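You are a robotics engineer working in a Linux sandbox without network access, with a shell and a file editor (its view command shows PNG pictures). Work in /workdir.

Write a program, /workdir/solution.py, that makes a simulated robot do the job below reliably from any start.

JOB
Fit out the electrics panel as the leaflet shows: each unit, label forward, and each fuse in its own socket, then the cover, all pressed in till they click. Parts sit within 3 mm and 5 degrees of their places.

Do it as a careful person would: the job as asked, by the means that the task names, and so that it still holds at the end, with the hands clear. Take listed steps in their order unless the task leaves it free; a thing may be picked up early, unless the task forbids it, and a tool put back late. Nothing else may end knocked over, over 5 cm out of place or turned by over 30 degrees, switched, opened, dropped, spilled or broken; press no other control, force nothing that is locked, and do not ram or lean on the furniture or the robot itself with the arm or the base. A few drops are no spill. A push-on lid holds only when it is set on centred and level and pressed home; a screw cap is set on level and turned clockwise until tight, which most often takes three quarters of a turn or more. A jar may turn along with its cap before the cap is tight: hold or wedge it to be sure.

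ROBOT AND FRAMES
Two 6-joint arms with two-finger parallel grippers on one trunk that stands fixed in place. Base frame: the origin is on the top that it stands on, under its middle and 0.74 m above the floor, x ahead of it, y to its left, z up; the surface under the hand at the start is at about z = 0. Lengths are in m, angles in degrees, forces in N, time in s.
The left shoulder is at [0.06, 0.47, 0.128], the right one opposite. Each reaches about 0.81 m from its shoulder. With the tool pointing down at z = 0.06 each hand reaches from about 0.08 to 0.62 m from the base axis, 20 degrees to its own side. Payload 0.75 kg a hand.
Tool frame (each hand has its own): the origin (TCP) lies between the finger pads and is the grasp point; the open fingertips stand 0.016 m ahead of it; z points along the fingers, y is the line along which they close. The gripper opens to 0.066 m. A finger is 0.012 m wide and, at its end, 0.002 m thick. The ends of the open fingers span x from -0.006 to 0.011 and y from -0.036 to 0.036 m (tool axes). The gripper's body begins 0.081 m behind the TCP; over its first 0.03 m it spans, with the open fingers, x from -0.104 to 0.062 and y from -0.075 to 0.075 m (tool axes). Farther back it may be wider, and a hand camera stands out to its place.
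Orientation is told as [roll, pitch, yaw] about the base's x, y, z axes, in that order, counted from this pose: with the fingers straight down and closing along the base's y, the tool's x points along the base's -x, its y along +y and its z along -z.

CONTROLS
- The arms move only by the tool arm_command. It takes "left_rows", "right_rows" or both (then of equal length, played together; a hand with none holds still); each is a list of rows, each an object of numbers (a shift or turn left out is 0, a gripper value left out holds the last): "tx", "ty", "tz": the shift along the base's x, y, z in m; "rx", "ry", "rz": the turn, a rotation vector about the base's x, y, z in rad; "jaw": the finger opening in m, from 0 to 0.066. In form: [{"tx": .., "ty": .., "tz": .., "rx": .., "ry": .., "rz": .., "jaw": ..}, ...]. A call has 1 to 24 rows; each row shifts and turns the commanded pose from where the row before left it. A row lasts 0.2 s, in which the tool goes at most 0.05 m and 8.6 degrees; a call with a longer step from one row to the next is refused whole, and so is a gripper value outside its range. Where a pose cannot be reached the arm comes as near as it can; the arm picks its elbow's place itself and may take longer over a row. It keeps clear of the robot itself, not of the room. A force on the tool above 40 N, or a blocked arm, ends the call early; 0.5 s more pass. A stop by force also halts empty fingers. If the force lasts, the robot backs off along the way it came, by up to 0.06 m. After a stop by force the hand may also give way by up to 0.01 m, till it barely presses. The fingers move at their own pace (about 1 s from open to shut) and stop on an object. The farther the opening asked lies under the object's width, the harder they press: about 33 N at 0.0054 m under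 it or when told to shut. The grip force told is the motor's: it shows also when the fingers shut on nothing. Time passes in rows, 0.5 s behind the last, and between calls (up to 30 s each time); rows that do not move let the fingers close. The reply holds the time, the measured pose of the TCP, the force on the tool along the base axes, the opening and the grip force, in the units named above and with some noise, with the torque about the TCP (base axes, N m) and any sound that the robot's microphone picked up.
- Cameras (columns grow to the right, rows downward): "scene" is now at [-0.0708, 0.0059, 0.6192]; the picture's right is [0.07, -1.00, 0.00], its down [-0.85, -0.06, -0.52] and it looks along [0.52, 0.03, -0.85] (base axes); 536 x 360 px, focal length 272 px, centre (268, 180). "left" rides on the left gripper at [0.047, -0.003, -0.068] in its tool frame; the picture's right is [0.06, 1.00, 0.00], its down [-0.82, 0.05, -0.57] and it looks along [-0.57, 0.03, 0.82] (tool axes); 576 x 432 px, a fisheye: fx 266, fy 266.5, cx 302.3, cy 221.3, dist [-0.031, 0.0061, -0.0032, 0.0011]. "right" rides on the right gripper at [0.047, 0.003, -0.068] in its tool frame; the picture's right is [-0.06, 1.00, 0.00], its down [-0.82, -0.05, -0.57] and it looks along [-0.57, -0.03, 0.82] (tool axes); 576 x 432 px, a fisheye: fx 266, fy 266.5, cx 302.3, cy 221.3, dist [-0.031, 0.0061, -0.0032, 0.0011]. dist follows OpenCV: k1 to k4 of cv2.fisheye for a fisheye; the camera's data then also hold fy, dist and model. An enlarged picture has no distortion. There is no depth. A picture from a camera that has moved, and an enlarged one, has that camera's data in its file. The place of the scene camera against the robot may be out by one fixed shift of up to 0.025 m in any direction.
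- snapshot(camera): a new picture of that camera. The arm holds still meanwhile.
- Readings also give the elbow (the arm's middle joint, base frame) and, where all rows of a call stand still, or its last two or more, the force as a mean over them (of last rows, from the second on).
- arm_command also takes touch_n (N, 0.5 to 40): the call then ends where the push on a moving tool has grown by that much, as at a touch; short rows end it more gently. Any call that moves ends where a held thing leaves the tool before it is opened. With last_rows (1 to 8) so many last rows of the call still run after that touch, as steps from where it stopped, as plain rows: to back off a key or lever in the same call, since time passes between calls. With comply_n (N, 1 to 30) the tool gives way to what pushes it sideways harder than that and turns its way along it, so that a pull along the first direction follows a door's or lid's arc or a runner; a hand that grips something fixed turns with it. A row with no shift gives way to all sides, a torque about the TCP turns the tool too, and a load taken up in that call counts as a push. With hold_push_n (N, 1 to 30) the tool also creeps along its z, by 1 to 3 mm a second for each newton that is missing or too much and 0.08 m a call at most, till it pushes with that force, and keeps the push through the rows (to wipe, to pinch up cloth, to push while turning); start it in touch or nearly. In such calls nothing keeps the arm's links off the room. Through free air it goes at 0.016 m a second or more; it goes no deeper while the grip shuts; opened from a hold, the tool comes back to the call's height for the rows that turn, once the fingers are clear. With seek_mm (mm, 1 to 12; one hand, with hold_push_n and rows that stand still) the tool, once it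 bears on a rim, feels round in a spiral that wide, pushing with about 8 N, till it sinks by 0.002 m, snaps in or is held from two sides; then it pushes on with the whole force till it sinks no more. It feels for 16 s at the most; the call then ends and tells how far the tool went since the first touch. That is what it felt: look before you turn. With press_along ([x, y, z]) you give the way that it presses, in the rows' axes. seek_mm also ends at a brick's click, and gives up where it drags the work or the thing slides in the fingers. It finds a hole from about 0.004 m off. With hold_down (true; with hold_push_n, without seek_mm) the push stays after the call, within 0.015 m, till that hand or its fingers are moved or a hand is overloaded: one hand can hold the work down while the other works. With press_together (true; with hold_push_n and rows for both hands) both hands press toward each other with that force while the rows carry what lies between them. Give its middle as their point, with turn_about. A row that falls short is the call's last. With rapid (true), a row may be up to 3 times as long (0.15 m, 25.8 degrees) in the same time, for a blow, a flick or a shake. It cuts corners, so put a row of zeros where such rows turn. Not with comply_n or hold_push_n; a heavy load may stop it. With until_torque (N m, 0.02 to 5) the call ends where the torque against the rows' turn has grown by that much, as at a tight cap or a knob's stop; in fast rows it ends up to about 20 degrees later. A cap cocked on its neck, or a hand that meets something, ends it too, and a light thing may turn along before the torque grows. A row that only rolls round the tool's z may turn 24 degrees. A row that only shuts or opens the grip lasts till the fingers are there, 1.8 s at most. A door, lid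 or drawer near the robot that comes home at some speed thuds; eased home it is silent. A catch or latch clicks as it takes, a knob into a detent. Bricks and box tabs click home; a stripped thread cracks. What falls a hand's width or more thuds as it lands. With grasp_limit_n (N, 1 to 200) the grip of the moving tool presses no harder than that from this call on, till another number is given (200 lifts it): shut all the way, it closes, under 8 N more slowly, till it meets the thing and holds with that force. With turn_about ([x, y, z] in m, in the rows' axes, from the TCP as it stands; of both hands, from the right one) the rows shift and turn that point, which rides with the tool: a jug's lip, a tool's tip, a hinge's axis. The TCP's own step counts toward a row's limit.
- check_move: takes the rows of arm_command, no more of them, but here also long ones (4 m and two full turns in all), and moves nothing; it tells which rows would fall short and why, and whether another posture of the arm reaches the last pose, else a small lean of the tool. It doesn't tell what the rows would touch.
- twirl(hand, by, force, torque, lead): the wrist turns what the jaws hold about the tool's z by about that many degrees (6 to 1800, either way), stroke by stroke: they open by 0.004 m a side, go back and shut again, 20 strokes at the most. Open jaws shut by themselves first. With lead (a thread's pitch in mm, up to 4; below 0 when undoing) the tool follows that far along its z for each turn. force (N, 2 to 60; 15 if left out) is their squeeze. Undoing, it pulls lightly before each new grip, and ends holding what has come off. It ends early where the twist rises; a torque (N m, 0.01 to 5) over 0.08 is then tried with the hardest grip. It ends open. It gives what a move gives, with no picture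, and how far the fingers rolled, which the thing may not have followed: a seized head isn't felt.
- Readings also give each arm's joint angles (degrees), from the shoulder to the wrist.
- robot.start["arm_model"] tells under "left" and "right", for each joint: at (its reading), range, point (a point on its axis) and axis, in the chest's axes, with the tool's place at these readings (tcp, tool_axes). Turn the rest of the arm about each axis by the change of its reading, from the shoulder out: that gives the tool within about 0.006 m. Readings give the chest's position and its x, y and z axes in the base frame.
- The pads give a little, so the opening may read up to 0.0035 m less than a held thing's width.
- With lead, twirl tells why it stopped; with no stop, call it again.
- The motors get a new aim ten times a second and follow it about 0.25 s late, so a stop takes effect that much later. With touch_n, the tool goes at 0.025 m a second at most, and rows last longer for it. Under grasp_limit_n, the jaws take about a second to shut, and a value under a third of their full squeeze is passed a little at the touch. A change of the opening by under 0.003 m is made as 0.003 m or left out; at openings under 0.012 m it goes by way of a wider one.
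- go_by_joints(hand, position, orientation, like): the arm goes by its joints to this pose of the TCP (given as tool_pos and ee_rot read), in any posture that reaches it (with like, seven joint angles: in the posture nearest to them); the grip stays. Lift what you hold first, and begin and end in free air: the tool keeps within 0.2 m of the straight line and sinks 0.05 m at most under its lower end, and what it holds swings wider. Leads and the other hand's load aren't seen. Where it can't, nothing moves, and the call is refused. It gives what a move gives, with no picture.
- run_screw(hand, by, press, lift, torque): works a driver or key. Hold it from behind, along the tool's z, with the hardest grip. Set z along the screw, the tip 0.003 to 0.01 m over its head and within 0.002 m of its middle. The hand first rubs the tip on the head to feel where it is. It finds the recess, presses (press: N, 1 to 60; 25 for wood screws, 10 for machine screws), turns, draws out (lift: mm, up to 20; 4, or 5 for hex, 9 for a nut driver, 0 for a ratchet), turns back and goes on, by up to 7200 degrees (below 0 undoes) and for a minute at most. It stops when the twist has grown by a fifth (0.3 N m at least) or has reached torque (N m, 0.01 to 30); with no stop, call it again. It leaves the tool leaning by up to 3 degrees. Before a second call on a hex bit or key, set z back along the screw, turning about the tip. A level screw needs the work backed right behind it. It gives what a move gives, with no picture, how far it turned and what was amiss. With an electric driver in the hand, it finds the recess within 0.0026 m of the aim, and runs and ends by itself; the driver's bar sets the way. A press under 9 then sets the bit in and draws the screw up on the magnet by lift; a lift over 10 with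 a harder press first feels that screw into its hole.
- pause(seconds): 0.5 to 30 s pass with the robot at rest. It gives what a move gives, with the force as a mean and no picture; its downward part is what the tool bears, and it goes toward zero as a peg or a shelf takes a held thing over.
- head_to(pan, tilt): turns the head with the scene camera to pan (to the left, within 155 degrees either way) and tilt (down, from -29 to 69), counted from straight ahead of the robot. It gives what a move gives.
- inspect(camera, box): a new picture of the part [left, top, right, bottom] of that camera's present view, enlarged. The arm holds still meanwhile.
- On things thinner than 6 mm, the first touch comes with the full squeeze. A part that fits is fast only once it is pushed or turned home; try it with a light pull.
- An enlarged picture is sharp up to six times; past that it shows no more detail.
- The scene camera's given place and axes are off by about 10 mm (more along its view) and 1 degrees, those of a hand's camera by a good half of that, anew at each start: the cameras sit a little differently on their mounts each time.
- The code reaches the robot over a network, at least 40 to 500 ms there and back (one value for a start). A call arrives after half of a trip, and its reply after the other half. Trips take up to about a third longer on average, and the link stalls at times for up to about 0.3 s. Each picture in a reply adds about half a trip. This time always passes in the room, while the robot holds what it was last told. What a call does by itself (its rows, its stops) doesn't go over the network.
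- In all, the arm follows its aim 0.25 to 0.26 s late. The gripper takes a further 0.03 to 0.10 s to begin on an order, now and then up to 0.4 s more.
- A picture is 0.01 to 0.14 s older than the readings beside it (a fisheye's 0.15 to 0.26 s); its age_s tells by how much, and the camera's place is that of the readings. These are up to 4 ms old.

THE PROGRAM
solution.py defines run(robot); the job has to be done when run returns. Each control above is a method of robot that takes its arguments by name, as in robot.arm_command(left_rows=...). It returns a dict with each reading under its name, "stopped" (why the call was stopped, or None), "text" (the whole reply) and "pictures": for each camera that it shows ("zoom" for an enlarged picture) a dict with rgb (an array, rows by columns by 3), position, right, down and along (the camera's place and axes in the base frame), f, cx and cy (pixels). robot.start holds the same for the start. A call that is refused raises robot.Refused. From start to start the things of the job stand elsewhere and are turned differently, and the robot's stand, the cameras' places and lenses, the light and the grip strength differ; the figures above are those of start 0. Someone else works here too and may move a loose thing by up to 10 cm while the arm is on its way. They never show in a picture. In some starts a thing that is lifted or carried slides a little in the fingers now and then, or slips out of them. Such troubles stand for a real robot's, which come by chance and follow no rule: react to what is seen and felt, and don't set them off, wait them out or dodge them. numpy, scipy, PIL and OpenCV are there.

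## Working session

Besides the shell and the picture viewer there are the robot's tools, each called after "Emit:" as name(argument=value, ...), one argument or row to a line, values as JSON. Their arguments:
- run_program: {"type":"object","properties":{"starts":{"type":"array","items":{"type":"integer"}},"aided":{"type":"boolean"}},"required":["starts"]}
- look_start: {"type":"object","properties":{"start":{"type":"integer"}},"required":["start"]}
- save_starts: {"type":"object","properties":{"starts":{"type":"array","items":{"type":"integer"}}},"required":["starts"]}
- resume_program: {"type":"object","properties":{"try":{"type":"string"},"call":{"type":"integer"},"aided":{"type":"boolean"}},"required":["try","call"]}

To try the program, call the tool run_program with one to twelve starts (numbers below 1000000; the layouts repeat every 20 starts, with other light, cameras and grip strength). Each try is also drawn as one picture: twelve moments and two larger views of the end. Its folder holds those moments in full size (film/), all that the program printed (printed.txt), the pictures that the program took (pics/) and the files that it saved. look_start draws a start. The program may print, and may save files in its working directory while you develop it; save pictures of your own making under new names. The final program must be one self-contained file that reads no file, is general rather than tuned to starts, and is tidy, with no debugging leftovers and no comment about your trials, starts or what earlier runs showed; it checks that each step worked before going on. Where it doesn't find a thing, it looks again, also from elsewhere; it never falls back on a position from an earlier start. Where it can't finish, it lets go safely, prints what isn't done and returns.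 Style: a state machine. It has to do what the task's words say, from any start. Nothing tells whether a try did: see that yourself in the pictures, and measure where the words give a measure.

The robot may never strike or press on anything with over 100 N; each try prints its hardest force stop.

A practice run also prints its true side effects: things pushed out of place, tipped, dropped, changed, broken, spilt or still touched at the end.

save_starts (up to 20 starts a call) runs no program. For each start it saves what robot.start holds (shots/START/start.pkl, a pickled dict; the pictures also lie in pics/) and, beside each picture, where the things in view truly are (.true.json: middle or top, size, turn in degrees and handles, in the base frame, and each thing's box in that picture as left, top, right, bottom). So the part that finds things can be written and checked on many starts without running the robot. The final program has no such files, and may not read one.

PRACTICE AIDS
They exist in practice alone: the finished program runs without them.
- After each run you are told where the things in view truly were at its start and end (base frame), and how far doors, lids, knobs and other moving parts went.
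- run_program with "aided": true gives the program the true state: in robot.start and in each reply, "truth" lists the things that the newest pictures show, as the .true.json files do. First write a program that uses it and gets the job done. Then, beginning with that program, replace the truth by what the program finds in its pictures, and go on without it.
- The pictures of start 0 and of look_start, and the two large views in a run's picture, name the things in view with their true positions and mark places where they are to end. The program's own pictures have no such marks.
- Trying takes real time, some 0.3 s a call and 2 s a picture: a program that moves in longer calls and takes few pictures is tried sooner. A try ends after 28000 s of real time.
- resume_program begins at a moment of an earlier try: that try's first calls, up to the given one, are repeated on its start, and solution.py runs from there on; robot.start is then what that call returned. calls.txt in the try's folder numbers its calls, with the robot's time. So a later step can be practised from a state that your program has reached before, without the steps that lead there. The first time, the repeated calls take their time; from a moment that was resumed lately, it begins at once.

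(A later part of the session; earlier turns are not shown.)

Emit:
run_program(
  starts=[300,301,302,303,304,305,306],
  aided=true,
)

```text
start 300: the program ran to its end; ended at 856 s after 491 calls; force stops 0; side effects: none; picture: runs/031_start300/film.png
truly, at the start (base frame, m): ignition unit middle [0.422, -0.261, 0.026], turned 123.0 degrees; voltage regulator middle [0.215, -0.098, 0.026], turned 97.0 degrees; starter relay middle [0.207, 0.067, 0.028], turned -159.0 degrees; flasher relay middle [0.282, -0.262, 0.029], turned 155.0 degrees; red fuse middle [0.264, -0.16, 0.029], turned -90.0 degrees; blue fuse middle [0.329, 0.165, 0.029], turned -90.0 degrees; yellow fuse middle [0.264, -0.205, 0.029], turned -90.0 degrees; fuse cover middle [0.241, 0.252, 0.026], turned -77.0 degrees; electrics panel middle [0.345, 0.0, 0.034], turned -90.0 degrees; electrics leaflet middle [0.611, -0.108, 0.133], turned -91.0 degrees; electrics board middle [0.344, 0.0, 0.014], turned -90.0 degrees
truly, at the end (base frame, m): ignition unit middle [0.374, 0.062, 0.069], turned -90.0 degrees; voltage regulator middle [0.374, -0.014, 0.067], turned -90.0 degrees; starter relay middle [0.374, -0.074, 0.061], turned -90.0 degrees; flasher relay middle [0.318, 0.068, 0.063], turned -90.0 degrees; red fuse middle [0.323, -0.01, 0.055], turned -90.0 degrees; blue fuse middle [0.322, -0.036, 0.055], turned -89.0 degrees; yellow fuse middle [0.323, -0.062, 0.055], turned -89.0 degrees; fuse cover middle [0.322, -0.036, 0.057], turned -90.0 degrees
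insert: the left arm was stopped: stopped in row 8 (left hand): the held thing left the tool; the commanded pose is now the measured one
All parts are in.

start 301: the program ran to its end; ended at 928 s after 503 calls; force stops 0; side effects: none; picture: runs/031_start301/film.png
truly, at the start (base frame, m): ignition unit middle [0.269, -0.164, 0.026], turned 40.0 degrees; voltage regulator middle [0.271, 0.228, 0.026], turned -6.0 degrees; starter relay middle [0.325, 0.268, 0.028], turned 20.0 degrees; flasher relay middle [0.135, -0.121, 0.029], turned -76.0 degrees; red fuse middle [0.164, -0.16, 0.029], turned -90.0 degrees; blue fuse middle [0.229, 0.165, 0.029], turned -90.0 degrees; yellow fuse middle [0.164, -0.205, 0.029], turned -90.0 degrees; fuse cover middle [0.133, -0.028, 0.026], turned 92.0 degrees; electrics panel middle [0.245, 0.0, 0.034], turned -90.0 degrees; electrics leaflet middle [0.514, -0.059, 0.133], turned -91.0 degrees; electrics board middle [0.244, 0.0, 0.014], turned -90.0 degrees
truly, at the end (base frame, m): ignition unit middle [0.274, 0.062, 0.069], turned -90.0 degrees; voltage regulator middle [0.274, -0.014, 0.067], turned -90.0 degrees; starter relay middle [0.274, -0.074, 0.061], turned -90.0 degrees; flasher relay middle [0.218, 0.068, 0.063], turned -90.0 degrees; red fuse middle [0.223, -0.01, 0.055], turned -90.0 degrees; blue fuse middle [0.223, -0.036, 0.055], turned -90.0 degrees; yellow fuse middle [0.223, -0.062, 0.055], turned -90.0 degrees; fuse cover middle [0.222, -0.036, 0.057], turned 90.0 degrees
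pick: the left arm was stopped: stopped in row 6 (left hand): the held thing left the tool; the commanded pose is now the measured one
pick: the left arm was stopped: stopped in row 8 (left hand): the held thing left the tool; the commanded pose is now the measured one
All parts are in.

start 302: the program ran to its end; ended at 1720 s after 961 calls; force stops 11, the hardest at 54 N; side effects: none; picture: runs/031_start302/film.png
truly, at the start (base frame, m): ignition unit middle [0.172, -0.153, 0.026], turned -92.0 degrees; voltage regulator middle [0.356, 0.313, 0.021], turned 1.0 degrees; starter relay middle [0.333, 0.227, 0.028], turned 97.0 degrees; flasher relay middle [0.376, -0.289, 0.029], turned 14.0 degrees; red fuse middle [0.214, -0.16, 0.029], turned -90.0 degrees; blue fuse middle [0.279, 0.165, 0.029], turned -90.0 degrees; yellow fuse middle [0.214, -0.205, 0.029], turned -90.0 degrees; fuse cover middle [0.149, 0.148, 0.025], turned 170.0 degrees; electrics panel middle [0.295, 0.0, 0.034], turned -90.0 degrees; electrics board middle [0.294, 0.0, 0.014], turned -90.0 degrees; electrics leaflet middle [0.564, 0.001, 0.133], turned -90.0 degrees
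truly, at the end (base frame, m): ignition unit middle [0.324, 0.062, 0.069], turned -90.0 degrees; voltage regulator middle [0.324, -0.014, 0.067], turned -90.0 degrees; starter relay middle [0.323, -0.074, 0.061], turned -90.0 degrees; flasher relay middle [0.268, 0.068, 0.063], turned -90.0 degrees; red fuse middle [0.272, -0.01, 0.055], turned -90.0 degrees; blue fuse middle [0.272, -0.036, 0.055], turned -90.0 degrees; yellow fuse middle [0.272, -0.062, 0.055], turned -90.0 degrees; fuse cover middle [0.277, -0.036, 0.062], turned -90.0 degrees
check: the fuse cover doesn't sit right
pick: the fuse cover isn't where it seemed to be
pick: the fuse cover isn't where it seemed to be
pick: the left arm was stopped: stopped in row 6 (left hand): the force on the tool passed its limit at 42 N (the readings are from after the stop); the commanded pose is now the measured one
pick: the left arm was stopped: stopped in row 17 (left hand): the force on the tool passed its limit at 40 N (the readings are from after the stop); the commanded pose is now the measured one
pick: the fuse cover isn't where it was
pick: the left arm was stopped: stopped in row 1 (left hand): the force on the tool passed its limit at 54 N (the readings are from after the stop); the commanded pose is now the measured one
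pick: the fuse cover isn't where it was
pick: the left arm was stopped: stopped in row 1 (left hand): the force on the tool passed its limit at 44 N (the readings are from after the stop); the commanded pose is now the measured one
pick: the left arm was stopped: stopped in row 1 (left hand): the force on the tool passed its limit at 40 N (the readings are from after the stop); the commanded pose is now the measured one
pick: the left arm was stopped: stopped in row 1 (left hand): the force on the tool passed its limit at 40 N (the readings are from after the stop); the commanded pose is now the measured one
pick: the left arm was stopped: stopped in row 1 (left hand): the force on the tool passed its limit at 47 N (the readings are from after the stop); the commanded pose is now the measured one
pick: the left arm was stopped: stopped in row 1 (left hand): the force on the tool passed its limit at 40 N (the readings are from after the stop); the commanded pose is now the measured one
pick: the left arm was stopped: stopped in row 17 (left hand): the force on the tool passed its limit at 51 N (the readings are from after the stop); the commanded pose is now the measured one
pick: the left arm was stopped: stopped in row 17 (left hand): the force on the tool passed its limit at 45 N (the readings are from after the stop); the commanded pose is now the measured one
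pick: the left arm was stopped: stopped in row 17 (left hand): the force on the tool passed its limit at 48 N (the readings are from after the stop); the commanded pose is now the measured one
Not done: fuse cover

start 303: the program ran to its end; ended at 916 s after 493 calls; force stops 0; side effects: none; picture: runs/031_start303/film.png
truly, at the start (base frame, m): ignition unit middle [0.305, -0.298, 0.026], turned -119.0 degrees; voltage regulator middle [0.424, 0.124, 0.026], turned -180.0 degrees; starter relay middle [0.419, 0.045, 0.028], turned -125.0 degrees; flasher relay middle [0.451, -0.124, 0.015], turned 1.0 degrees; red fuse middle [0.214, -0.16, 0.029], turned -90.0 degrees; blue fuse middle [0.279, 0.165, 0.029], turned -90.0 degrees; yellow fuse middle [0.214, -0.205, 0.029], turned -90.0 degrees; fuse cover middle [0.376, 0.292, 0.026], turned -86.0 degrees; electrics leaflet middle [0.564, 0.0, 0.133], turned -90.0 degrees; electrics panel middle [0.295, 0.0, 0.034], turned -90.0 degrees; electrics board middle [0.294, 0.0, 0.014], turned -90.0 degrees
truly, at the end (base frame, m): ignition unit middle [0.324, 0.062, 0.069], turned -90.0 degrees; voltage regulator middle [0.324, -0.014, 0.067], turned -90.0 degrees; starter relay middle [0.324, -0.074, 0.061], turned -90.0 degrees; flasher relay middle [0.268, 0.068, 0.063], turned -90.0 degrees; red fuse middle [0.273, -0.01, 0.055], turned -90.0 degrees; blue fuse middle [0.273, -0.036, 0.055], turned -90.0 degrees; yellow fuse middle [0.273, -0.062, 0.055], turned -90.0 degrees; fuse cover middle [0.272, -0.036, 0.057], turned -90.0 degrees
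pick: the voltage regulator isn't where it was
All parts are in.

start 304: the program ran to its end; ended at 803 s after 431 calls; force stops 0; side effects: none; picture: runs/031_start304/film.png
truly, at the start (base frame, m): ignition unit middle [0.274, -0.224, 0.042], turned 123.0 degrees; voltage regulator middle [0.417, 0.062, 0.026], turned -163.0 degrees; starter relay middle [0.282, 0.329, 0.014], turned 145.0 degrees; flasher relay middle [0.186, -0.055, 0.029], turned 171.0 degrees; red fuse middle [0.214, -0.16, 0.029], turned -90.0 degrees; blue fuse middle [0.279, 0.165, 0.029], turned -90.0 degrees; yellow fuse middle [0.214, -0.205, 0.029], turned -90.0 degrees; fuse cover middle [0.156, 0.197, 0.026], turned -107.0 degrees; electrics panel middle [0.295, 0.0, 0.034], turned -90.0 degrees; electrics board middle [0.294, 0.0, 0.014], turned -90.0 degrees; electrics leaflet middle [0.577, 0.027, 0.133], turned -90.0 degrees
truly, at the end (base frame, m): ignition unit middle [0.324, 0.062, 0.069], turned -90.0 degrees; voltage regulator middle [0.324, -0.014, 0.067], turned -90.0 degrees; starter relay middle [0.324, -0.074, 0.061], turned -90.0 degrees; flasher relay middle [0.268, 0.068, 0.063], turned -90.0 degrees; red fuse middle [0.273, -0.01, 0.055], turned -90.0 degrees; blue fuse middle [0.273, -0.036, 0.055], turned -90.0 degrees; yellow fuse middle [0.273, -0.062, 0.055], turned -90.0 degrees; fuse cover middle [0.272, -0.036, 0.057], turned -90.0 degrees
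All parts are in.

start 305: the program ran to its end; ended at 808 s after 458 calls; force stops 0; side effects: none; picture: runs/031_start305/film.png
truly, at the start (base frame, m): ignition unit middle [0.153, -0.186, 0.026], turned 128.0 degrees; voltage regulator middle [0.257, 0.226, 0.04], turned -170.0 degrees; starter relay middle [0.342, 0.256, 0.028], turned 160.0 degrees; flasher relay middle [0.413, -0.209, 0.029], turned -38.0 degrees; red fuse middle [0.214, -0.16, 0.029], turned -90.0 degrees; blue fuse middle [0.279, 0.165, 0.029], turned -90.0 degrees; yellow fuse middle [0.214, -0.205, 0.029], turned -90.0 degrees; fuse cover middle [0.14, -0.049, 0.022], turned -106.0 degrees; electrics panel middle [0.295, 0.0, 0.034], turned -90.0 degrees; electrics board middle [0.294, 0.0, 0.014], turned -90.0 degrees; electrics leaflet middle [0.574, -0.051, 0.133], turned -91.0 degrees
truly, at the end (base frame, m): ignition unit middle [0.324, 0.062, 0.069], turned -90.0 degrees; voltage regulator middle [0.324, -0.014, 0.067], turned -90.0 degrees; starter relay middle [0.324, -0.074, 0.061], turned -90.0 degrees; flasher relay middle [0.268, 0.068, 0.063], turned -90.0 degrees; red fuse middle [0.273, -0.01, 0.055], turned -90.0 degrees; blue fuse middle [0.273, -0.036, 0.055], turned -90.0 degrees; yellow fuse middle [0.273, -0.062, 0.055], turned -90.0 degrees; fuse cover middle [0.272, -0.036, 0.057], turned -90.0 degrees
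All parts are in.

start 306: the program ran to its end; ended at 874 s after 478 calls; force stops 0; side effects: none; picture: runs/031_start306/film.png
truly, at the start (base frame, m): ignition unit middle [0.454, -0.201, 0.026], turned 178.0 degrees; voltage regulator middle [0.418, 0.313, 0.021], turned -73.0 degrees; starter relay middle [0.456, 0.238, 0.028], turned 54.0 degrees; flasher relay middle [0.447, -0.279, 0.029], turned 78.0 degrees; red fuse middle [0.264, -0.16, 0.029], turned -90.0 degrees; blue fuse middle [0.329, 0.165, 0.029], turned -90.0 degrees; yellow fuse middle [0.264, -0.205, 0.029], turned -90.0 degrees; fuse cover middle [0.249, 0.278, 0.026], turned 135.0 degrees; electrics panel middle [0.345, 0.0, 0.034], turned -90.0 degrees; electrics board middle [0.344, 0.0, 0.014], turned -90.0 degrees; electrics leaflet middle [0.621, 0.064, 0.133], turned -92.0 degrees
truly, at the end (base frame, m): ignition unit middle [0.374, 0.063, 0.069], turned -90.0 degrees; voltage regulator middle [0.374, -0.013, 0.067], turned -90.0 degrees; starter relay middle [0.374, -0.073, 0.061], turned -90.0 degrees; flasher relay middle [0.318, 0.069, 0.063], turned -90.0 degrees; red fuse middle [0.323, -0.009, 0.055], turned -90.0 degrees; blue fuse middle [0.322, -0.035, 0.055], turned -90.0 degrees; yellow fuse middle [0.323, -0.061, 0.055], turned -89.0 degrees; fuse cover middle [0.322, -0.035, 0.057], turned 90.0 degrees
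All parts are in.
```

```bash
cd /workdir; n=$(grep -n "===== .*fuse cover" runs/031_start302/log.txt | head -1 | cut -d: -f1); tail -n +$n runs/031_start302/log.txt | grep -v "^ *creep\|slid?" | cut -c1-220 | head -120
```

```text
436 ===== FIND fuse cover 785.30 real 1346
437 overview fuse cover (1.08)
438 zoom fuse cover 1.30 [-147 150 27]
438    truth  fuse cover est-true [-0.01 2.26 2.22] tilt 20.8/17 yaw -95.1/170 true-seat [-124 184 -32]
438 ===== PICK fuse cover 785.30 real 1350
438 plan fuse cover 0.68 46 -0.03 0.63 [0.08] ((right [0.00 -0.00 -1.00] [-1.00 0.00 0.00] [0.00 0.00 18]))
438 plan fuse cover 0.68 42 -0.03 0.63 [0.08] ((right [0.00 -0.00 -1.00] [-1.00 0.00 0.00] [0.00 0.00 18]))
441 look right 1.26 0.65 [0.40 -1.86 1.69 -3.60 -2.69 0.09]
441    truth  fuse cover est-true [0.61 1.53 4.33] tilt 25.2/17 yaw 85.7/170 true-seat [-124 184 -32]
443 look right 1.21 0.62 [1.14 -0.12 -0.95 -2.42 -5.42 0.12]
443    truth  fuse cover est-true [0.58 1.87 3.30] tilt 30.9/17 yaw 87.7/170 true-seat [-124 184 -32]
446    creep -3 [0.58 -0.29 -3.69] [1.04 0.00 -4.17]
447    creep -2 [-0.63 0.43 -1.05] [0.25 0.21 -4.37]
448    creep -1 [0.53 0.24 -0.49] [0.97 0.20 -4.72]
449    creep 0 [-0.66 0.73 0.46] [0.15 0.63 -4.24]
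452 grasp right 35.50 33.00 [0.90 -0.44 -0.76 0.32 -0.18 0.43]
453 ===== INSPECT fuse cover 814.30 real 1386
454 hold right 0.49 1.09 713.20 33.90 [-0.38 0.52 3.73 1.30 -2.18 0.64]
454    truth  fuse cover est-true [1.35 2.19 1.81] tilt 30.6/19 yaw 87.5/170 true-seat [-126 185 13]
454 plan fuse cover 0.52 1 0.00 0.52 [0.00] ((right [-0.02 -0.03 -1.00] [-1.00 -0.00 0.02] [0.34 -1.56 22]))
454 plan fuse cover 0.29 1 0.00 0.29 [0.00] ((right [0.02 0.03 -1.00] [1.00 0.00 0.02] [-0.34 1.56 22]))
454 ===== INSERT fuse cover 814.30 real 1389
458 hold right 0.47 0.59 752.30 33.90 [0.02 0.08 0.28 -0.14 0.29 -0.27]
458    truth  fuse cover est-true [-0.93 -0.70 -1.33] tilt 0.3/17 yaw 0.3/-90 true-seat [0.50 0.00 36]
459 seat 0.78 463.30 [-0.67 -0.88 0.05 -0.18 0.28 -0.01]
459 align [0.10 0.13 35 0.44 -0.42 0.30]
461 hold right 0.54 0.58 752.30 33.90 [0.52 -0.11 0.99 -0.23 -1.52 0.41]
461    truth  fuse cover est-true [-1.56 0.61 -1.83] tilt 1.4/16 yaw -0.4/-90 true-seat [1.50 -1.00 18]
462 seat 0.78 448.60 [-0.45 0.44 0.19 0.06 0.19 -0.03]
462 align [0.34 -1.11 16 -1.50 -0.24 -0.33]
464 hold right 0.47 0.54 763.50 33.90 [-0.25 0.20 -1.16 0.49 0.31 -0.16]
464    truth  fuse cover est-true [-0.60 0.14 -0.66] tilt 0.8/16 yaw 0.3/-90 true-seat [-0.50 -1.00 26]
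465 seat 0.79 443.60 [-0.18 -0.16 -0.21 0.08 0.17 0.02]
465 align [-1.15 -0.59 26 0.25 0.57 0.25]
466    creep -2 [-0.56 -1.00 -2.74] [0.11 -0.12 -2.19]
467    creep -1 [0.09 -0.96 -1.26] [0.33 -0.91 -2.78]
468    creep 0 [-0.22 -1.25 -2.04] [0.14 -1.86 -4.56]
469    creep 1 [-0.81 -1.57 -0.72] [-0.63 -3.01 -4.80]
470    creep 2 [-1.10 -1.51 0.40] [-1.46 -4.09 -4.24]
471    creep 3 [-0.87 0.41 2.67] [-2.07 -3.42 -1.99]
472    creep 0 [-0.97 1.04 -1.32] [-2.97 -2.39 -3.30]
473    creep 1 [-0.97 1.04 -1.32] [-3.69 -1.61 -4.29]
474    creep 2 [-0.97 0.95 -1.22] [-4.41 -0.92 -5.18]
475    creep 3 [-1.06 0.90 -1.10] [-5.13 -0.21 -5.99]
476    creep 4 [-1.06 0.80 -1.10] [-5.92 0.38 -6.82]
477    creep 5 [-0.96 0.80 -1.10] [-6.61 0.98 -7.64]
478    push [0.00 0.00 0.00] [-1.00 -1.30 -1.10] 0.00
479    push [0.20 0.51 0.07] [0.70 2.00 -0.40] 0.20
480    push [0.20 0.61 -0.03] [2.20 4.00 5.80] 0.20
481    push [0.10 0.61 -0.15] [2.20 4.10 7.10] 0.30
482    push [0.11 1.01 -0.25] [1.80 3.80 12] 0.30
483    push [0.11 1.01 -0.35] [2.00 4.10 13] 0.30
484    push [0.01 1.01 -0.35] [1.80 2.50 14] 0.30
485    push [0.01 1.00 -0.45] [2.00 3.00 16] 0.30
486    push [0.01 1.00 -0.65] [2.30 5.40 16] 0.30
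487    push [0.01 1.00 -0.75] [3.50 4.60 17] 0.30
488    push [0.09 0.91 -1.04] [0.90 1.20 18] 0.33
489    push [0.19 0.81 -1.34] [2.80 1.80 20] 0.33
490    push [0.38 0.31 -1.84] [2.50 3.40 22] 0.37
491    push [0.58 0.21 -2.34] [3.30 4.60 27] 0.37
493    in? False [2.62 -0.72 2.17 1.14 -0.46 -0.40]
494    truth  fuse cover est-true [0.88 -0.15 -5.05] tilt 1.3/0 yaw -0.4/-90 true-seat [1.50 -1.00 7.00]
496 ===== CHECK fuse cover 866.90 real 1498
498 check fuse cover 0.70 544.20 [0.94 -0.17 7.26 0.13 5.55 0.12]
498    truth  fuse cover est-true [-0.39 -0.19 2.20] tilt 5.6/7 yaw 0.1/-90 true-seat [2.50 0.00 5.00]
498 ===== PRESS fuse cover 871.60 real 1504
500 seat 0.72 688.40 [-0.29 0.06 0.22 0.08 -0.09 0.01]
502    creep -2 [0.61 0.03 -2.08] [0.58 -0.41 -2.72]
503    creep -1 [0.53 -0.41 -0.83] [0.95 -0.90 -3.07]
504    creep 0 [-0.33 -0.57 -2.18] [0.46 -1.39 -5.07]
505    creep 1 [-0.78 -0.71 -2.03] [-0.19 -1.92 -6.60]
506    creep 2 [-0.82 -0.72 -2.04] [-0.78 -2.35 -8.20]
507    creep 3 [-0.73 -0.74 -2.02] [-1.30 -2.88 -9.72]
508    push [0.00 0.00 0.00] [-1.30 -3.40 -1.10] 0.00
509    push [0.10 0.40 0.08] [1.10 3.70 1.60] 0.10
510    push [0.10 -0.10 -0.10] [-1.70 -3.90 -0.20] 0.00
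511    push [-0.01 -0.50 -0.18] [0.20 0.30 3.30] 0.10
512    push [-0.11 -0.50 -0.26] [-0.60 -2.20 4.50] 0.20
513    push [-0.09 -0.41 -0.47] [-1.40 -2.60 10] 0.23
514    push [-0.09 -0.41 -0.47] [1.50 2.70 16] 0.23
515    push [0.00 -0.61 -0.59] [1.60 2.70 17] 0.14
516    push [0.00 -0.51 -0.69] [1.30 0.00 19] 0.14
517    push [0.00 -0.51 -0.79] [1.20 0.90 21] 0.14
518    push [0.10 -0.51 -0.89] [-0.90 -1.30 19] 0.14
519    push [0.19 -0.50 -0.98] [1.00 -0.50 22] 0.10
520    push [1.00 -0.42 -1.51] [2.30 4.40 22] 0.20
521    push [1.49 -0.42 -1.91] [2.80 4.10 26] 0.20
523    pressed to [2.95 1.28 6.53]
525 ===== CHECK fuse cover 904.10 real 1561
527 check fuse cover 0.65 403.60 [-0.20 -0.25 -2.77 0.31 7.27 0.41]
527    truth  fuse cover est-true [-2.19 0.69 -7.87] tilt 7.3/7 yaw 0.4/-90 true-seat [3.50 -1.00 5.00]
527 ===== PRESS fuse cover 908.70 real 1566
529 seat 0.72 696.90 [-0.46 -0.01 0.14 0.11 -0.02 0.05]
531    creep -2 [0.51 0.87 -0.41] [0.18 -0.05 -0.90]
532    creep -1 [0.28 0.44 -1.60] [0.38 0.17 -2.45]
533    creep 0 [-0.95 -0.90 -2.40] [-0.68 -0.83 -4.54]
534    creep 1 [-1.45 -0.85 -2.06] [-1.90 -1.40 -6.04]
535    creep 2 [-0.84 -0.91 -2.29] [-2.30 -2.03 -7.85]
536    creep 3 [-0.87 -0.90 -2.32] [-2.93 -2.61 -9.65]
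537    push [0.00 0.00 0.00] [0.30 0.30 -0.20] 0.00
538    push [-0.02 -0.19 0.32] [-1.50 -4.10 0.10] 0.14
539    push [-0.12 -0.39 0.34] [0.30 1.00 1.30] 0.22
540    push [-0.31 -0.39 0.14] [-0.40 -2.10 0.60] 0.22
541    push [-0.52 -0.69 -0.34] [-1.60 -1.30 12] 0.32
542    push [-0.91 -0.70 -0.22] [-1.70 -1.00 13] 0.43
543    push [-1.01 -0.70 -0.22] [0.80 2.60 17] 0.43
544    push [-1.01 -0.70 -0.22] [-1.80 -1.60 16] 0.43
545    push [-1.01 -0.60 -0.32] [-1.40 -2.30 17] 0.43
546    push [-1.31 -0.80 -0.22] [-1.80 -3.20 18] 0.46
547    push [-1.21 -0.80 -0.32] [-1.60 -1.00 20] 0.43
548    push [-1.11 -0.80 -0.42] [-1.90 -3.80 21] 0.46
549    push [-0.32 -0.60 -1.04] [1.80 2.70 25] 0.34
550    push [0.48 -0.60 -1.56] [0.50 1.70 28] 0.22
552    pressed to [1.21 -0.46 6.44]
554 ===== CHECK fuse cover 941.50 real 1619
556 check fuse cover 0.66 421.00 [-0.29 -0.29 -1.35 0.38 2.87 0.30]
556    truth  fuse cover est-true [-4.18 -0.37 -6.37] tilt 2.9/9 yaw 0.3/-90 true-seat [4.50 0.00 5.00]
556 TROUBLE the fuse cover doesn't sit right
556 ===== RECOVER fuse cover 946.00 real 1625
556 ===== FIND fuse cover 946.00 real 1625
```

View /workdir/runs/031_start302/film.png

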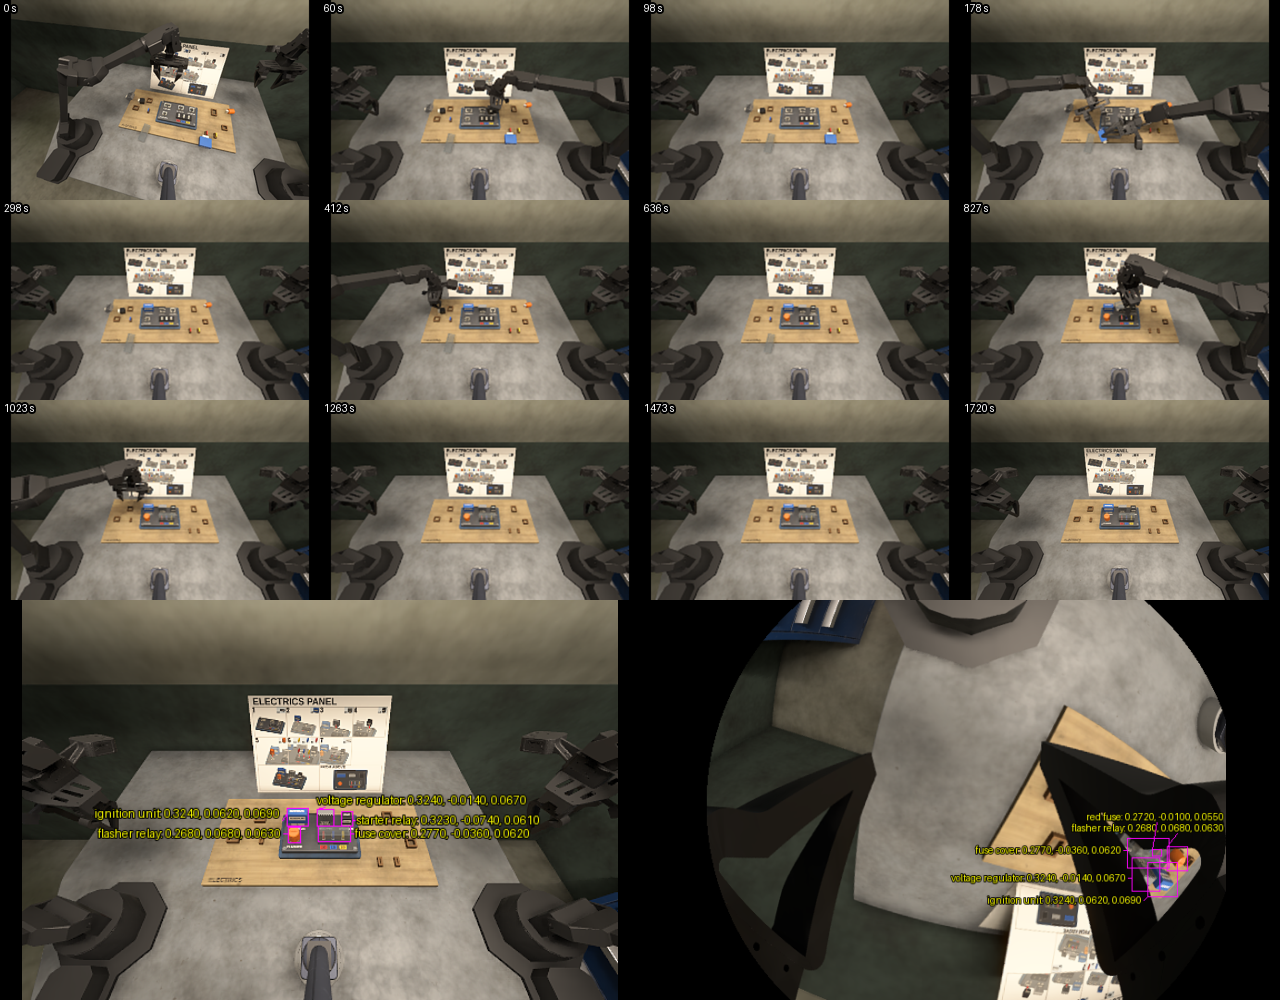

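```bash
cd /workdir; n=$(grep -n "TROUBLE the fuse cover doesn't sit right" runs/031_start302/log.txt | head -1 | cut -d: -f1); tail -n +$n runs/031_start302/log.txt | grep -v "^[0-9]* *creep\|slid?" | cut -c1-170 | head -110
```

```text
556 TROUBLE the fuse cover doesn't sit right
556 ===== RECOVER fuse cover 946.00 real 1625
556 ===== FIND fuse cover 946.00 real 1625
557 overview fuse cover (0.65)
558 zoom fuse cover 0.68 [-15 -37 63]
558    truth  fuse cover est-true [2.56 -0.53 0.52] tilt 0.4/9 yaw 0.6/-90 true-seat [4.50 0.00 5.00]
562 changes ([-0.12 0.15 0.02] [0.01 -0.04 0.02] [0.16 -0.28 0.02])
563 zoom fuse cover 0.35 [-133 280 58]
563    truth  fuse cover est-true [-116 316 -3.64] tilt 70.6/9 yaw -101.0/-90 true-seat [4.50 0.00 5.00]
564 zoom fuse cover 0.43 [-150 89 37]
564    truth  fuse cover est-true [-132 125 -25] tilt 73.0/9 yaw -142.4/-90 true-seat [4.50 0.00 5.00]
565 zoom fuse cover 0.73 [-39 -37 66]
565    truth  fuse cover est-true [-21 -0.52 3.72] tilt 118.5/9 yaw 1.3/-90 true-seat [4.50 0.00 5.00]
566 zoom fuse cover 0.44 [102 -243 41]
566    truth  fuse cover est-true [119 -207 -21] tilt 128.6/9 yaw 152.7/-90 true-seat [4.50 0.00 5.00]
567 zoom fuse cover 0.59 [20 -189 67]
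567    truth  fuse cover est-true [37 -153 4.89] tilt 57.6/9 yaw -98.3/-90 true-seat [4.50 0.00 5.00]
568 zoom fuse cover 0.54 [-32 231 65]
568    truth  fuse cover est-true [-14 267 3.48] tilt 120.3/9 yaw 106.1/-90 true-seat [4.50 0.00 5.00]
569 zoom fuse cover 0.58 [-47 -232 72]
569    truth  fuse cover est-true [-30 -196 10] tilt 110.5/9 yaw 10.0/-90 true-seat [4.50 0.00 5.00]
570 zoom fuse cover 0.52 [25 166 64]
570    truth  fuse cover est-true [43 202 1.90] tilt 135.9/9 yaw 95.3/-90 true-seat [4.50 0.00 5.00]
571 zoom fuse cover 0.40 [-95 -183 68]
571    truth  fuse cover est-true [-77 -147 6.27] tilt 108.6/9 yaw 5.8/-90 true-seat [4.50 0.00 5.00]
572 zoom fuse cover 0.46 [-101 -157 69]
572    truth  fuse cover est-true [-83 -121 7.09] tilt 115.1/9 yaw 83.2/-90 true-seat [4.50 0.00 5.00]
572 ===== PICK fuse cover 946.00 real 1692
572 plan fuse cover 5.15 55 0.30 0.42 [2.31 0.28] ((left [1.00 0.00 0.00] [0.00 0.00 -1.00] [0.00 18 12]) (right [0.00 0.26 -0.97] [1.00 0.00 0.00] [0.00 -9.00 18]))
572 plan fuse cover 4.76 5 0.33 0.42 [1.70 0.28] ((left [-0.97 -0.26 0.00] [0.00 0.00 -1.00] [0.00 9.00 12]) (right [0.00 0.26 -0.97] [1.00 0.00 0.00] [0.00 -9.00 18]))
574 look left 0.44 0.41 [-4.45 -0.30 0.71 2.21 0.01 6.92]
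574    truth  fuse cover est-true [-20 -1.23 3.06] tilt 118.4/9 yaw 167.1/-90 true-seat [4.50 0.00 5.00]
574 TROUBLE the fuse cover isn't where it seemed to be
574 ===== RECOVER fuse cover 982.70 real 1707
574 ===== FIND fuse cover 982.70 real 1707
576 overview fuse cover ()
580 changes ([-0.12 0.15 0.02] [0.01 -0.04 0.02] [0.17 -0.28 0.02])
581 zoom fuse cover 0.33 [-119 321 39]
581    truth  fuse cover est-true [-102 357 -23] tilt 83.9/9 yaw -87.3/-90 true-seat [4.50 0.00 5.00]
582 zoom fuse cover 0.50 [-144 99 51]
582    truth  fuse cover est-true [-126 135 -11] tilt 72.1/9 yaw -66.4/-90 true-seat [4.50 0.00 5.00]
583 zoom fuse cover 0.47 [-37 -36 63]
583    truth  fuse cover est-true [-20 -0.38 0.93] tilt 118.3/9 yaw 1.6/-90 true-seat [4.50 0.00 5.00]
584 zoom fuse cover 0.32 [161 -208 50]
584    truth  fuse cover est-true [179 -172 -12] tilt 113.5/9 yaw -102.9/-90 true-seat [4.50 0.00 5.00]
585 zoom fuse cover 0.49 [17 -189 65]
585    truth  fuse cover est-true [35 -153 3.29] tilt 108.7/9 yaw -8.3/-90 true-seat [4.50 0.00 5.00]
586 zoom fuse cover 0.63 [-37 224 75]
586    truth  fuse cover est-true [-20 260 13] tilt 120.6/9 yaw 104.2/-90 true-seat [4.50 0.00 5.00]
587 zoom fuse cover 0.47 [-34 -226 57]
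587    truth  fuse cover est-true [-17 -190 -5.44] tilt 119.8/9 yaw 90.2/-90 true-seat [4.50 0.00 5.00]
588 zoom fuse cover 0.70 [32 167 67]
588    truth  fuse cover est-true [49 203 4.73] tilt 56.6/9 yaw -81.6/-90 true-seat [4.50 0.00 5.00]
589 zoom fuse cover 0.40 [-96 -188 70]
589    truth  fuse cover est-true [-78 -152 7.68] tilt 113.9/9 yaw 4.4/-90 true-seat [4.50 0.00 5.00]
590 zoom fuse cover 0.47 [-101 -156 70]
590    truth  fuse cover est-true [-84 -120 7.91] tilt 115.3/9 yaw 82.1/-90 true-seat [4.50 0.00 5.00]
590 ===== PICK fuse cover 989.90 real 1776
590 plan fuse cover 3.20 17 0.04 0.63 [0.20 0.28] ((left [0.00 0.97 -0.26] [-1.00 0.00 0.00] [0.00 -9.00 12]) (right [0.00 -0.00 -1.00] [-1.00 0.00 0.00] [0.00 9.00 18]))
590 plan fuse cover 2.77 75 -0.18 0.42 [0.20 0.28] ((left [0.00 -0.87 -0.50] [1.00 0.00 0.00] [0.00 9.00 12]) (right [0.00 0.26 -0.97] [1.00 0.00 0.00] [0.00 -9.00 18]))
592 look left 0.31 0.29 [-0.70 -1.71 -4.64 1.81 -1.84 0.52]
592    truth  fuse cover est-true [47 203 2.39] tilt 58.9/9 yaw 97.1/-90 true-seat [4.50 0.00 5.00]
592 TROUBLE the fuse cover isn't where it seemed to be
592 ===== RECOVER fuse cover 1022.60 real 1792
592 ===== FIND fuse cover 1022.60 real 1792
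594 overview fuse cover ()
598 changes ([-0.12 0.15 0.02] [0.01 -0.04 0.02] [0.16 -0.28 0.02])
599 zoom fuse cover 0.35 [-125 295 45]
599    truth  fuse cover est-true [-107 331 -17] tilt 149.9/9 yaw -1.0/-90 true-seat [4.50 0.00 5.00]
600 zoom fuse cover 0.48 [-146 84 58]
600    truth  fuse cover est-true [-128 120 -3.64] tilt 71.9/9 yaw -98.7/-90 true-seat [4.50 0.00 5.00]
601 zoom fuse cover 0.47 [-37 -36 62]
601    truth  fuse cover est-true [-19 -0.32 -0.05] tilt 118.1/9 yaw 1.5/-90 true-seat [4.50 0.00 5.00]
602 zoom fuse cover 0.26 [115 -263 58]
602    truth  fuse cover est-true [133 -227 -4.32] tilt 77.1/9 yaw -1.0/-90 true-seat [4.50 0.00 5.00]
603 zoom fuse cover 0.55 [26 -188 68]
603    truth  fuse cover est-true [44 -152 6.26] tilt 114.7/9 yaw 78.3/-90 true-seat [4.50 0.00 5.00]
604 zoom fuse cover 0.55 [-33 233 67]
604    truth  fuse cover est-true [-15 269 5.45] tilt 120.2/9 yaw 104.6/-90 true-seat [4.50 0.00 5.00]
605 zoom fuse cover 0.42 [-36 -216 59]
605    truth  fuse cover est-true [-18 -180 -2.78] tilt 119.8/9 yaw 95.2/-90 true-seat [4.50 0.00 5.00]
606 zoom fuse cover 0.29 [25 165 62]
606    truth  fuse cover est-true [42 201 0.22] tilt 41.0/9 yaw -81.9/-90 true-seat [4.50 0.00 5.00]
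607 zoom fuse cover 0.38 [-92 -184 67]
607    truth  fuse cover est-true [-74 -148 5.01] tilt 108.4/9 yaw 6.5/-90 true-seat [4.50 0.00 5.00]
608 zoom fuse cover 0.50 [-102 -156 67]
608    truth  fuse cover est-true [-84 -120 5.18] tilt 112.2/9 yaw 84.1/-90 true-seat [4.50 0.00 5.00]
608 ===== SEARCH fuse cover 1027.50 real 1859
611 zoom fuse cover 0.47 [-136 250 38]
611    truth  fuse cover est-true [-118 286 -24] tilt 88.0/9 yaw 78.3/-90 true-seat [4.50 0.00 5.00]
612 zoom fuse cover 0.57 [-36 231 65]
612    truth  fuse cover est-true [-18 267 2.91] tilt 102.3/9 yaw 175.1/-90 true-seat [4.50 0.00 5.00]
613 zoom fuse cover 0.30 [23 180 54]
613    truth  fuse cover est-true [41 216 -7.74] tilt 62.0/9 yaw -87.2/-90 true-seat [4.50 0.00 5.00]
616 zoom fuse cover 0.56 [-16 296 42]
616    truth  fuse cover est-true [1.44 332 -20] tilt 88.7/9 yaw 32.2/-90 true-seat [4.50 0.00 5.00]
617 zoom fuse cover 0.52 [-8.86 247 39]
617    truth  fuse cover est-true [8.64 283 -23] tilt 92.3/9 yaw -121.4/-90 true-seat [4.50 0.00 5.00]
618 zoom fuse cover 0.35 [54 177 65]
618    truth  fuse cover est-true [72 213 3.38] tilt 90.7/9 yaw 91.3/-90 true-seat [4.50 0.00 5.00]
621 zoom fuse cover 0.62 [-13 264 73]
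621    truth  fuse cover est-true [4.52 300 11] tilt 84.8/9 yaw -90.2/-90 true-seat [4.50 0.00 5.00]
622 zoom fuse cover 0.81 [-19 128 47]
622    truth  fuse cover est-true [-1.79 164 -15] tilt 137.8/9 yaw -80.9/-90 true-seat [4.50 0.00 5.00]
623 zoom fuse cover 0.22 [51 414 44]
623    truth  fuse cover est-true [69 450 -18] tilt 86.7/9 yaw -109.1/-90 true-seat [4.50 0.00 5.00]
626 zoom fuse cover 0.90 [367 477 28]
626    truth  fuse cover est-true [385 513 -34] tilt 154.8/9 yaw 59.9/-90 true-seat [4.50 0.00 5.00]
627 zoom fuse cover 0.54 [22 215 57]
627    truth  fuse cover est-true [39 251 -4.57] tilt 51.5/9 yaw -163.3/-90 true-seat [4.50 0.00 5.00]
```

```bash
cd /workdir; for d in runs/03[01]_start* runs/02[5-9]_start*; do [ -f $d/log.txt ] && awk -v d=$d '/===== INSERT/{p=$4" "$5; seek=0; np=0} /sought/{seek=1} / push /{np++} /in\?/{printf "%s %s seek=%d pushes=%d %s %s %s %s %s\n", d, p, seek, np, $3,$4,$5,$6,$7; getline; if ($0~/truth/) print "      ", $0}' $d/log.txt; done > tmp/ins.txt; grep -A1 "cover" tmp/ins.txt | grep -v "^--" | grep -v "^ " | awk '{print $1,$4,$5,$6,$7,$8,$9}' | head -70; echo; grep -c "True" tmp/ins.txt; grep "False" -A1 tmp/ins.txt | cut -c1-150
```

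```text
runs/030_start1 seek=0 pushes=10 True [0.11 0.25 0.67
runs/030_start11 seek=0 pushes=10 True [-1.08 -0.21 -0.26
runs/030_start11 seek=0 pushes=10 True [0.30 -0.39 0.24
runs/030_start13 seek=0 pushes=10 True [0.32 -0.26 0.25
runs/030_start13 seek=0 pushes=9 True [0.15 -0.07 0.11
runs/030_start16 seek=0 pushes=9 True [-1.02 -0.21 -0.43
runs/030_start16 seek=0 pushes=9 True [0.30 -0.26 0.65
runs/030_start2 seek=0 pushes=9 True [-0.05 -0.25 -0.17
runs/030_start2 seek=0 pushes=10 True [0.08 -0.15 0.47
runs/030_start4 seek=0 pushes=11 True [0.06 0.80 -0.05
runs/030_start4 seek=0 pushes=9 True [0.52 -0.55 1.07
runs/030_start8 seek=0 pushes=9 True [0.26 -0.42 -0.01
runs/030_start8 seek=0 pushes=9 True [-0.28 -0.09 0.87
runs/031_start300 seek=0 pushes=11 True [0.15 -0.02 -0.23
runs/031_start300 seek=0 pushes=8 True [0.02 0.12 0.53
runs/031_start301 seek=0 pushes=10 True [-0.24 -0.54 0.13
runs/031_start301 seek=0 pushes=10 True [0.05 0.09 0.33
runs/031_start302 seek=0 pushes=10 True [0.03 0.21 -0.35
runs/031_start302 seek=0 pushes=14 False [2.62 -0.72 2.17
runs/031_start303 seek=0 pushes=10 True [-0.44 -0.52 -0.05
runs/031_start303 seek=0 pushes=7 True [-0.01 -0.18 0.51
runs/031_start304 seek=1 pushes=0 True [-0.68 0.86 -0.21
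runs/031_start304 seek=0 pushes=9 True [0.27 0.11 0.34
runs/031_start305 seek=0 pushes=12 True [-0.00 0.15 -0.14
runs/031_start305 seek=0 pushes=9 True [-0.19 -0.03 0.57
runs/031_start306 seek=0 pushes=10 True [0.16 -0.10 0.33
runs/031_start306 seek=0 pushes=9 True [0.02 0.18 1.16
runs/025_start15 seek=0 pushes=5 True [0.67 0.24 -0.50
runs/025_start15 seek=1 pushes=0 True [0.43 -1.54 -0.24
runs/025_start16 seek=1 pushes=0 True [-0.55 2.19 -0.64
runs/025_start16 seek=0 pushes=6 True [-0.04 -0.15 0.19
runs/025_start17 seek=1 pushes=9 True [-2.42 -1.91 0.32
runs/025_start17 seek=0 pushes=6 True [-0.31 -1.52 0.58
runs/025_start3 seek=0 pushes=5 True [-0.15 -0.18 -0.08
runs/025_start6 seek=0 pushes=6 True [-0.18 0.56 1.28
runs/026_start11 seek=0 pushes=7 True [-0.30 0.81 1.22
runs/026_start11 seek=1 pushes=0 True [-0.24 0.59 0.02
runs/026_start13 seek=0 pushes=6 True [0.35 0.16 -0.22
runs/026_start13 seek=0 pushes=4 True [0.04 0.11 0.79
runs/026_start2 seek=0 pushes=9 False [-0.49 0.43 1.41
runs/026_start2 seek=0 pushes=5 True [0.07 0.04 0.71
runs/026_start3 seek=0 pushes=5 True [-0.07 0.08 -0.60
runs/026_start3 seek=0 pushes=7 True [-0.11 -0.30 0.61
runs/026_start5 seek=0 pushes=6 True [0.30 -0.95 0.44
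runs/026_start5 seek=0 pushes=6 True [-0.02 0.35 0.12
runs/026_start7 seek=0 pushes=5 True [0.60 -0.61 0.08
runs/026_start7 seek=0 pushes=3 True [-0.20 -0.10 0.13
runs/026_start8 seek=0 pushes=7 True [-0.13 -0.15 0.08
runs/026_start8 seek=1 pushes=0 True [0.95 -0.56 -0.64
runs/027_start0 seek=0 pushes=11 True [0.61 -0.59 0.66
runs/027_start9 seek=0 pushes=7 True [0.26 0.06 0.21
runs/029_start0 seek=1 pushes=0 True [-2.45 -1.35 -9.70

254
runs/030_start8 voltage regulator seek=1 pushes=14 False [0.76 17 -12 3.01
       220    truth  voltage regulator est-true [1.16 0.88 -20] tilt 3.3/41 yaw 0.4/89 true-seat [-1.42 14 5.10]
--
runs/031_start302 fuse cover seek=0 pushes=14 False [2.62 -0.72 2.17 1.14
       494    truth  fuse cover est-true [0.88 -0.15 -5.05] tilt 1.3/0 yaw -0.4/-90 true-seat [1.50 -1.00 7.00]
--
runs/026_start13 red fuse seek=1 pushes=9 False [-3.64 0.40 3.69 2.83
       351    truth  red fuse est-true [-0.76 -0.31 1.13] tilt 3.0/15 yaw 0.7/-90 true-seat [-2.50 0.00 2.75]
--
runs/026_start2 ignition unit seek=0 pushes=9 False [-0.49 0.43 1.41 0.04
       115    truth  ignition unit est-true [0.60 -0.48 -1.09] tilt 0.8/1 yaw 0.2/-90 true-seat [-1.42 1.00 2.10]
--
runs/026_start8 voltage regulator seek=0 pushes=9 False [-0.09 -0.06 0.99 0.38
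       217    truth  voltage regulator est-true [0.53 -0.39 0.15] tilt 0.1/0 yaw 0.1/-90 true-seat [-0.42 0.00 1.10]
runs/026_start8 starter relay seek=0 pushes=9 False [-1.01 0.44 8.73 1.45
       306    truth  starter relay est-true [0.11 0.39 0.51] tilt 1.6/1 yaw -0.2/-90 true-seat [-1.42 -1.00 8.10]
--
runs/027_start10 starter relay seek=1 pushes=14 False [-1.04 0.39 10 1.62
       295    truth  starter relay est-true [-0.07 -0.20 -0.79] tilt 1.8/1 yaw 1.6/92 true-seat [-1.42 0.00 11]
runs/027_start10 starter relay seek=1 pushes=0 False [-2.08 -0.95 11 0.25
       315    truth  starter relay est-true [0.19 -0.25 0.01] tilt 0.2/0 yaw -0.3/90 true-seat [-2.42 -1.00 11]
runs/027_start10 starter relay seek=1 pushes=14 False [-1.48 1.01 10 0.65
       350    truth  starter relay est-true [0.14 -0.19 -0.86] tilt 0.6/1 yaw 1.1/91 true-seat [-1.42 1.00 11]
runs/027_start10 starter relay seek=1 pushes=14 False [-1.00 1.07 9.94 0.81
       385    truth  starter relay est-true [0.14 0.05 -1.03] tilt 1.4/1 yaw 0.5/91 true-seat [-1.42 1.00 11]
--
runs/027_start14 voltage regulator seek=0 pushes=14 False [-2.14 2.59 -1.78 0.37
       334    truth  voltage regulator est-true [0.33 0.79 -14] tilt 0.5/180 yaw -0.1/-90 true-seat [-2.42 2.00 12]
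--
runs/029_start12 blue fuse seek=1 pushes=14 False [0.67 6.93 -5.46 3.27
       313    truth  blue fuse est-true [0.71 1.93 -7.90] tilt 3.4/32 yaw -0.8/90 true-seat [-0.50 5.00 2.75]
runs/029_start12 blue fuse seek=1 pushes=13 False [0.25 0.36 1.53 1.07
       568    truth  blue fuse est-true [1.26 0.12 -1.02] tilt 1.5/2 yaw -0.1/90 true-seat [-0.50 1.00 2.75]
--
runs/029_start18 red fuse seek=1 pushes=13 False [9.58 -4.30 -1.67 0.98
       238    truth  red fuse est-true [2.75 -0.67 -10] tilt 1.2/179 yaw -0.7/89 true-seat [7.50 -4.00 8.75]
--
runs/029_start18 yellow fuse seek=1 pushes=12 False [0.47 -0.39 3.28 -2.29
       533    truth  yellow fuse est-true [0.91 -0.26 0.18] tilt 2.3/2 yaw -0.1/-90 true-seat [0.50 0.00 2.75]
--
runs/029_start6 yellow fuse seek=1 pushes=13 False [1.29 -0.47 2.31 -3.23
       244    truth  yellow fuse est-true [0.36 0.26 -0.22] tilt 4.2/5 yaw 0.7/-90 true-seat [-0.50 0.00 1.75]
```

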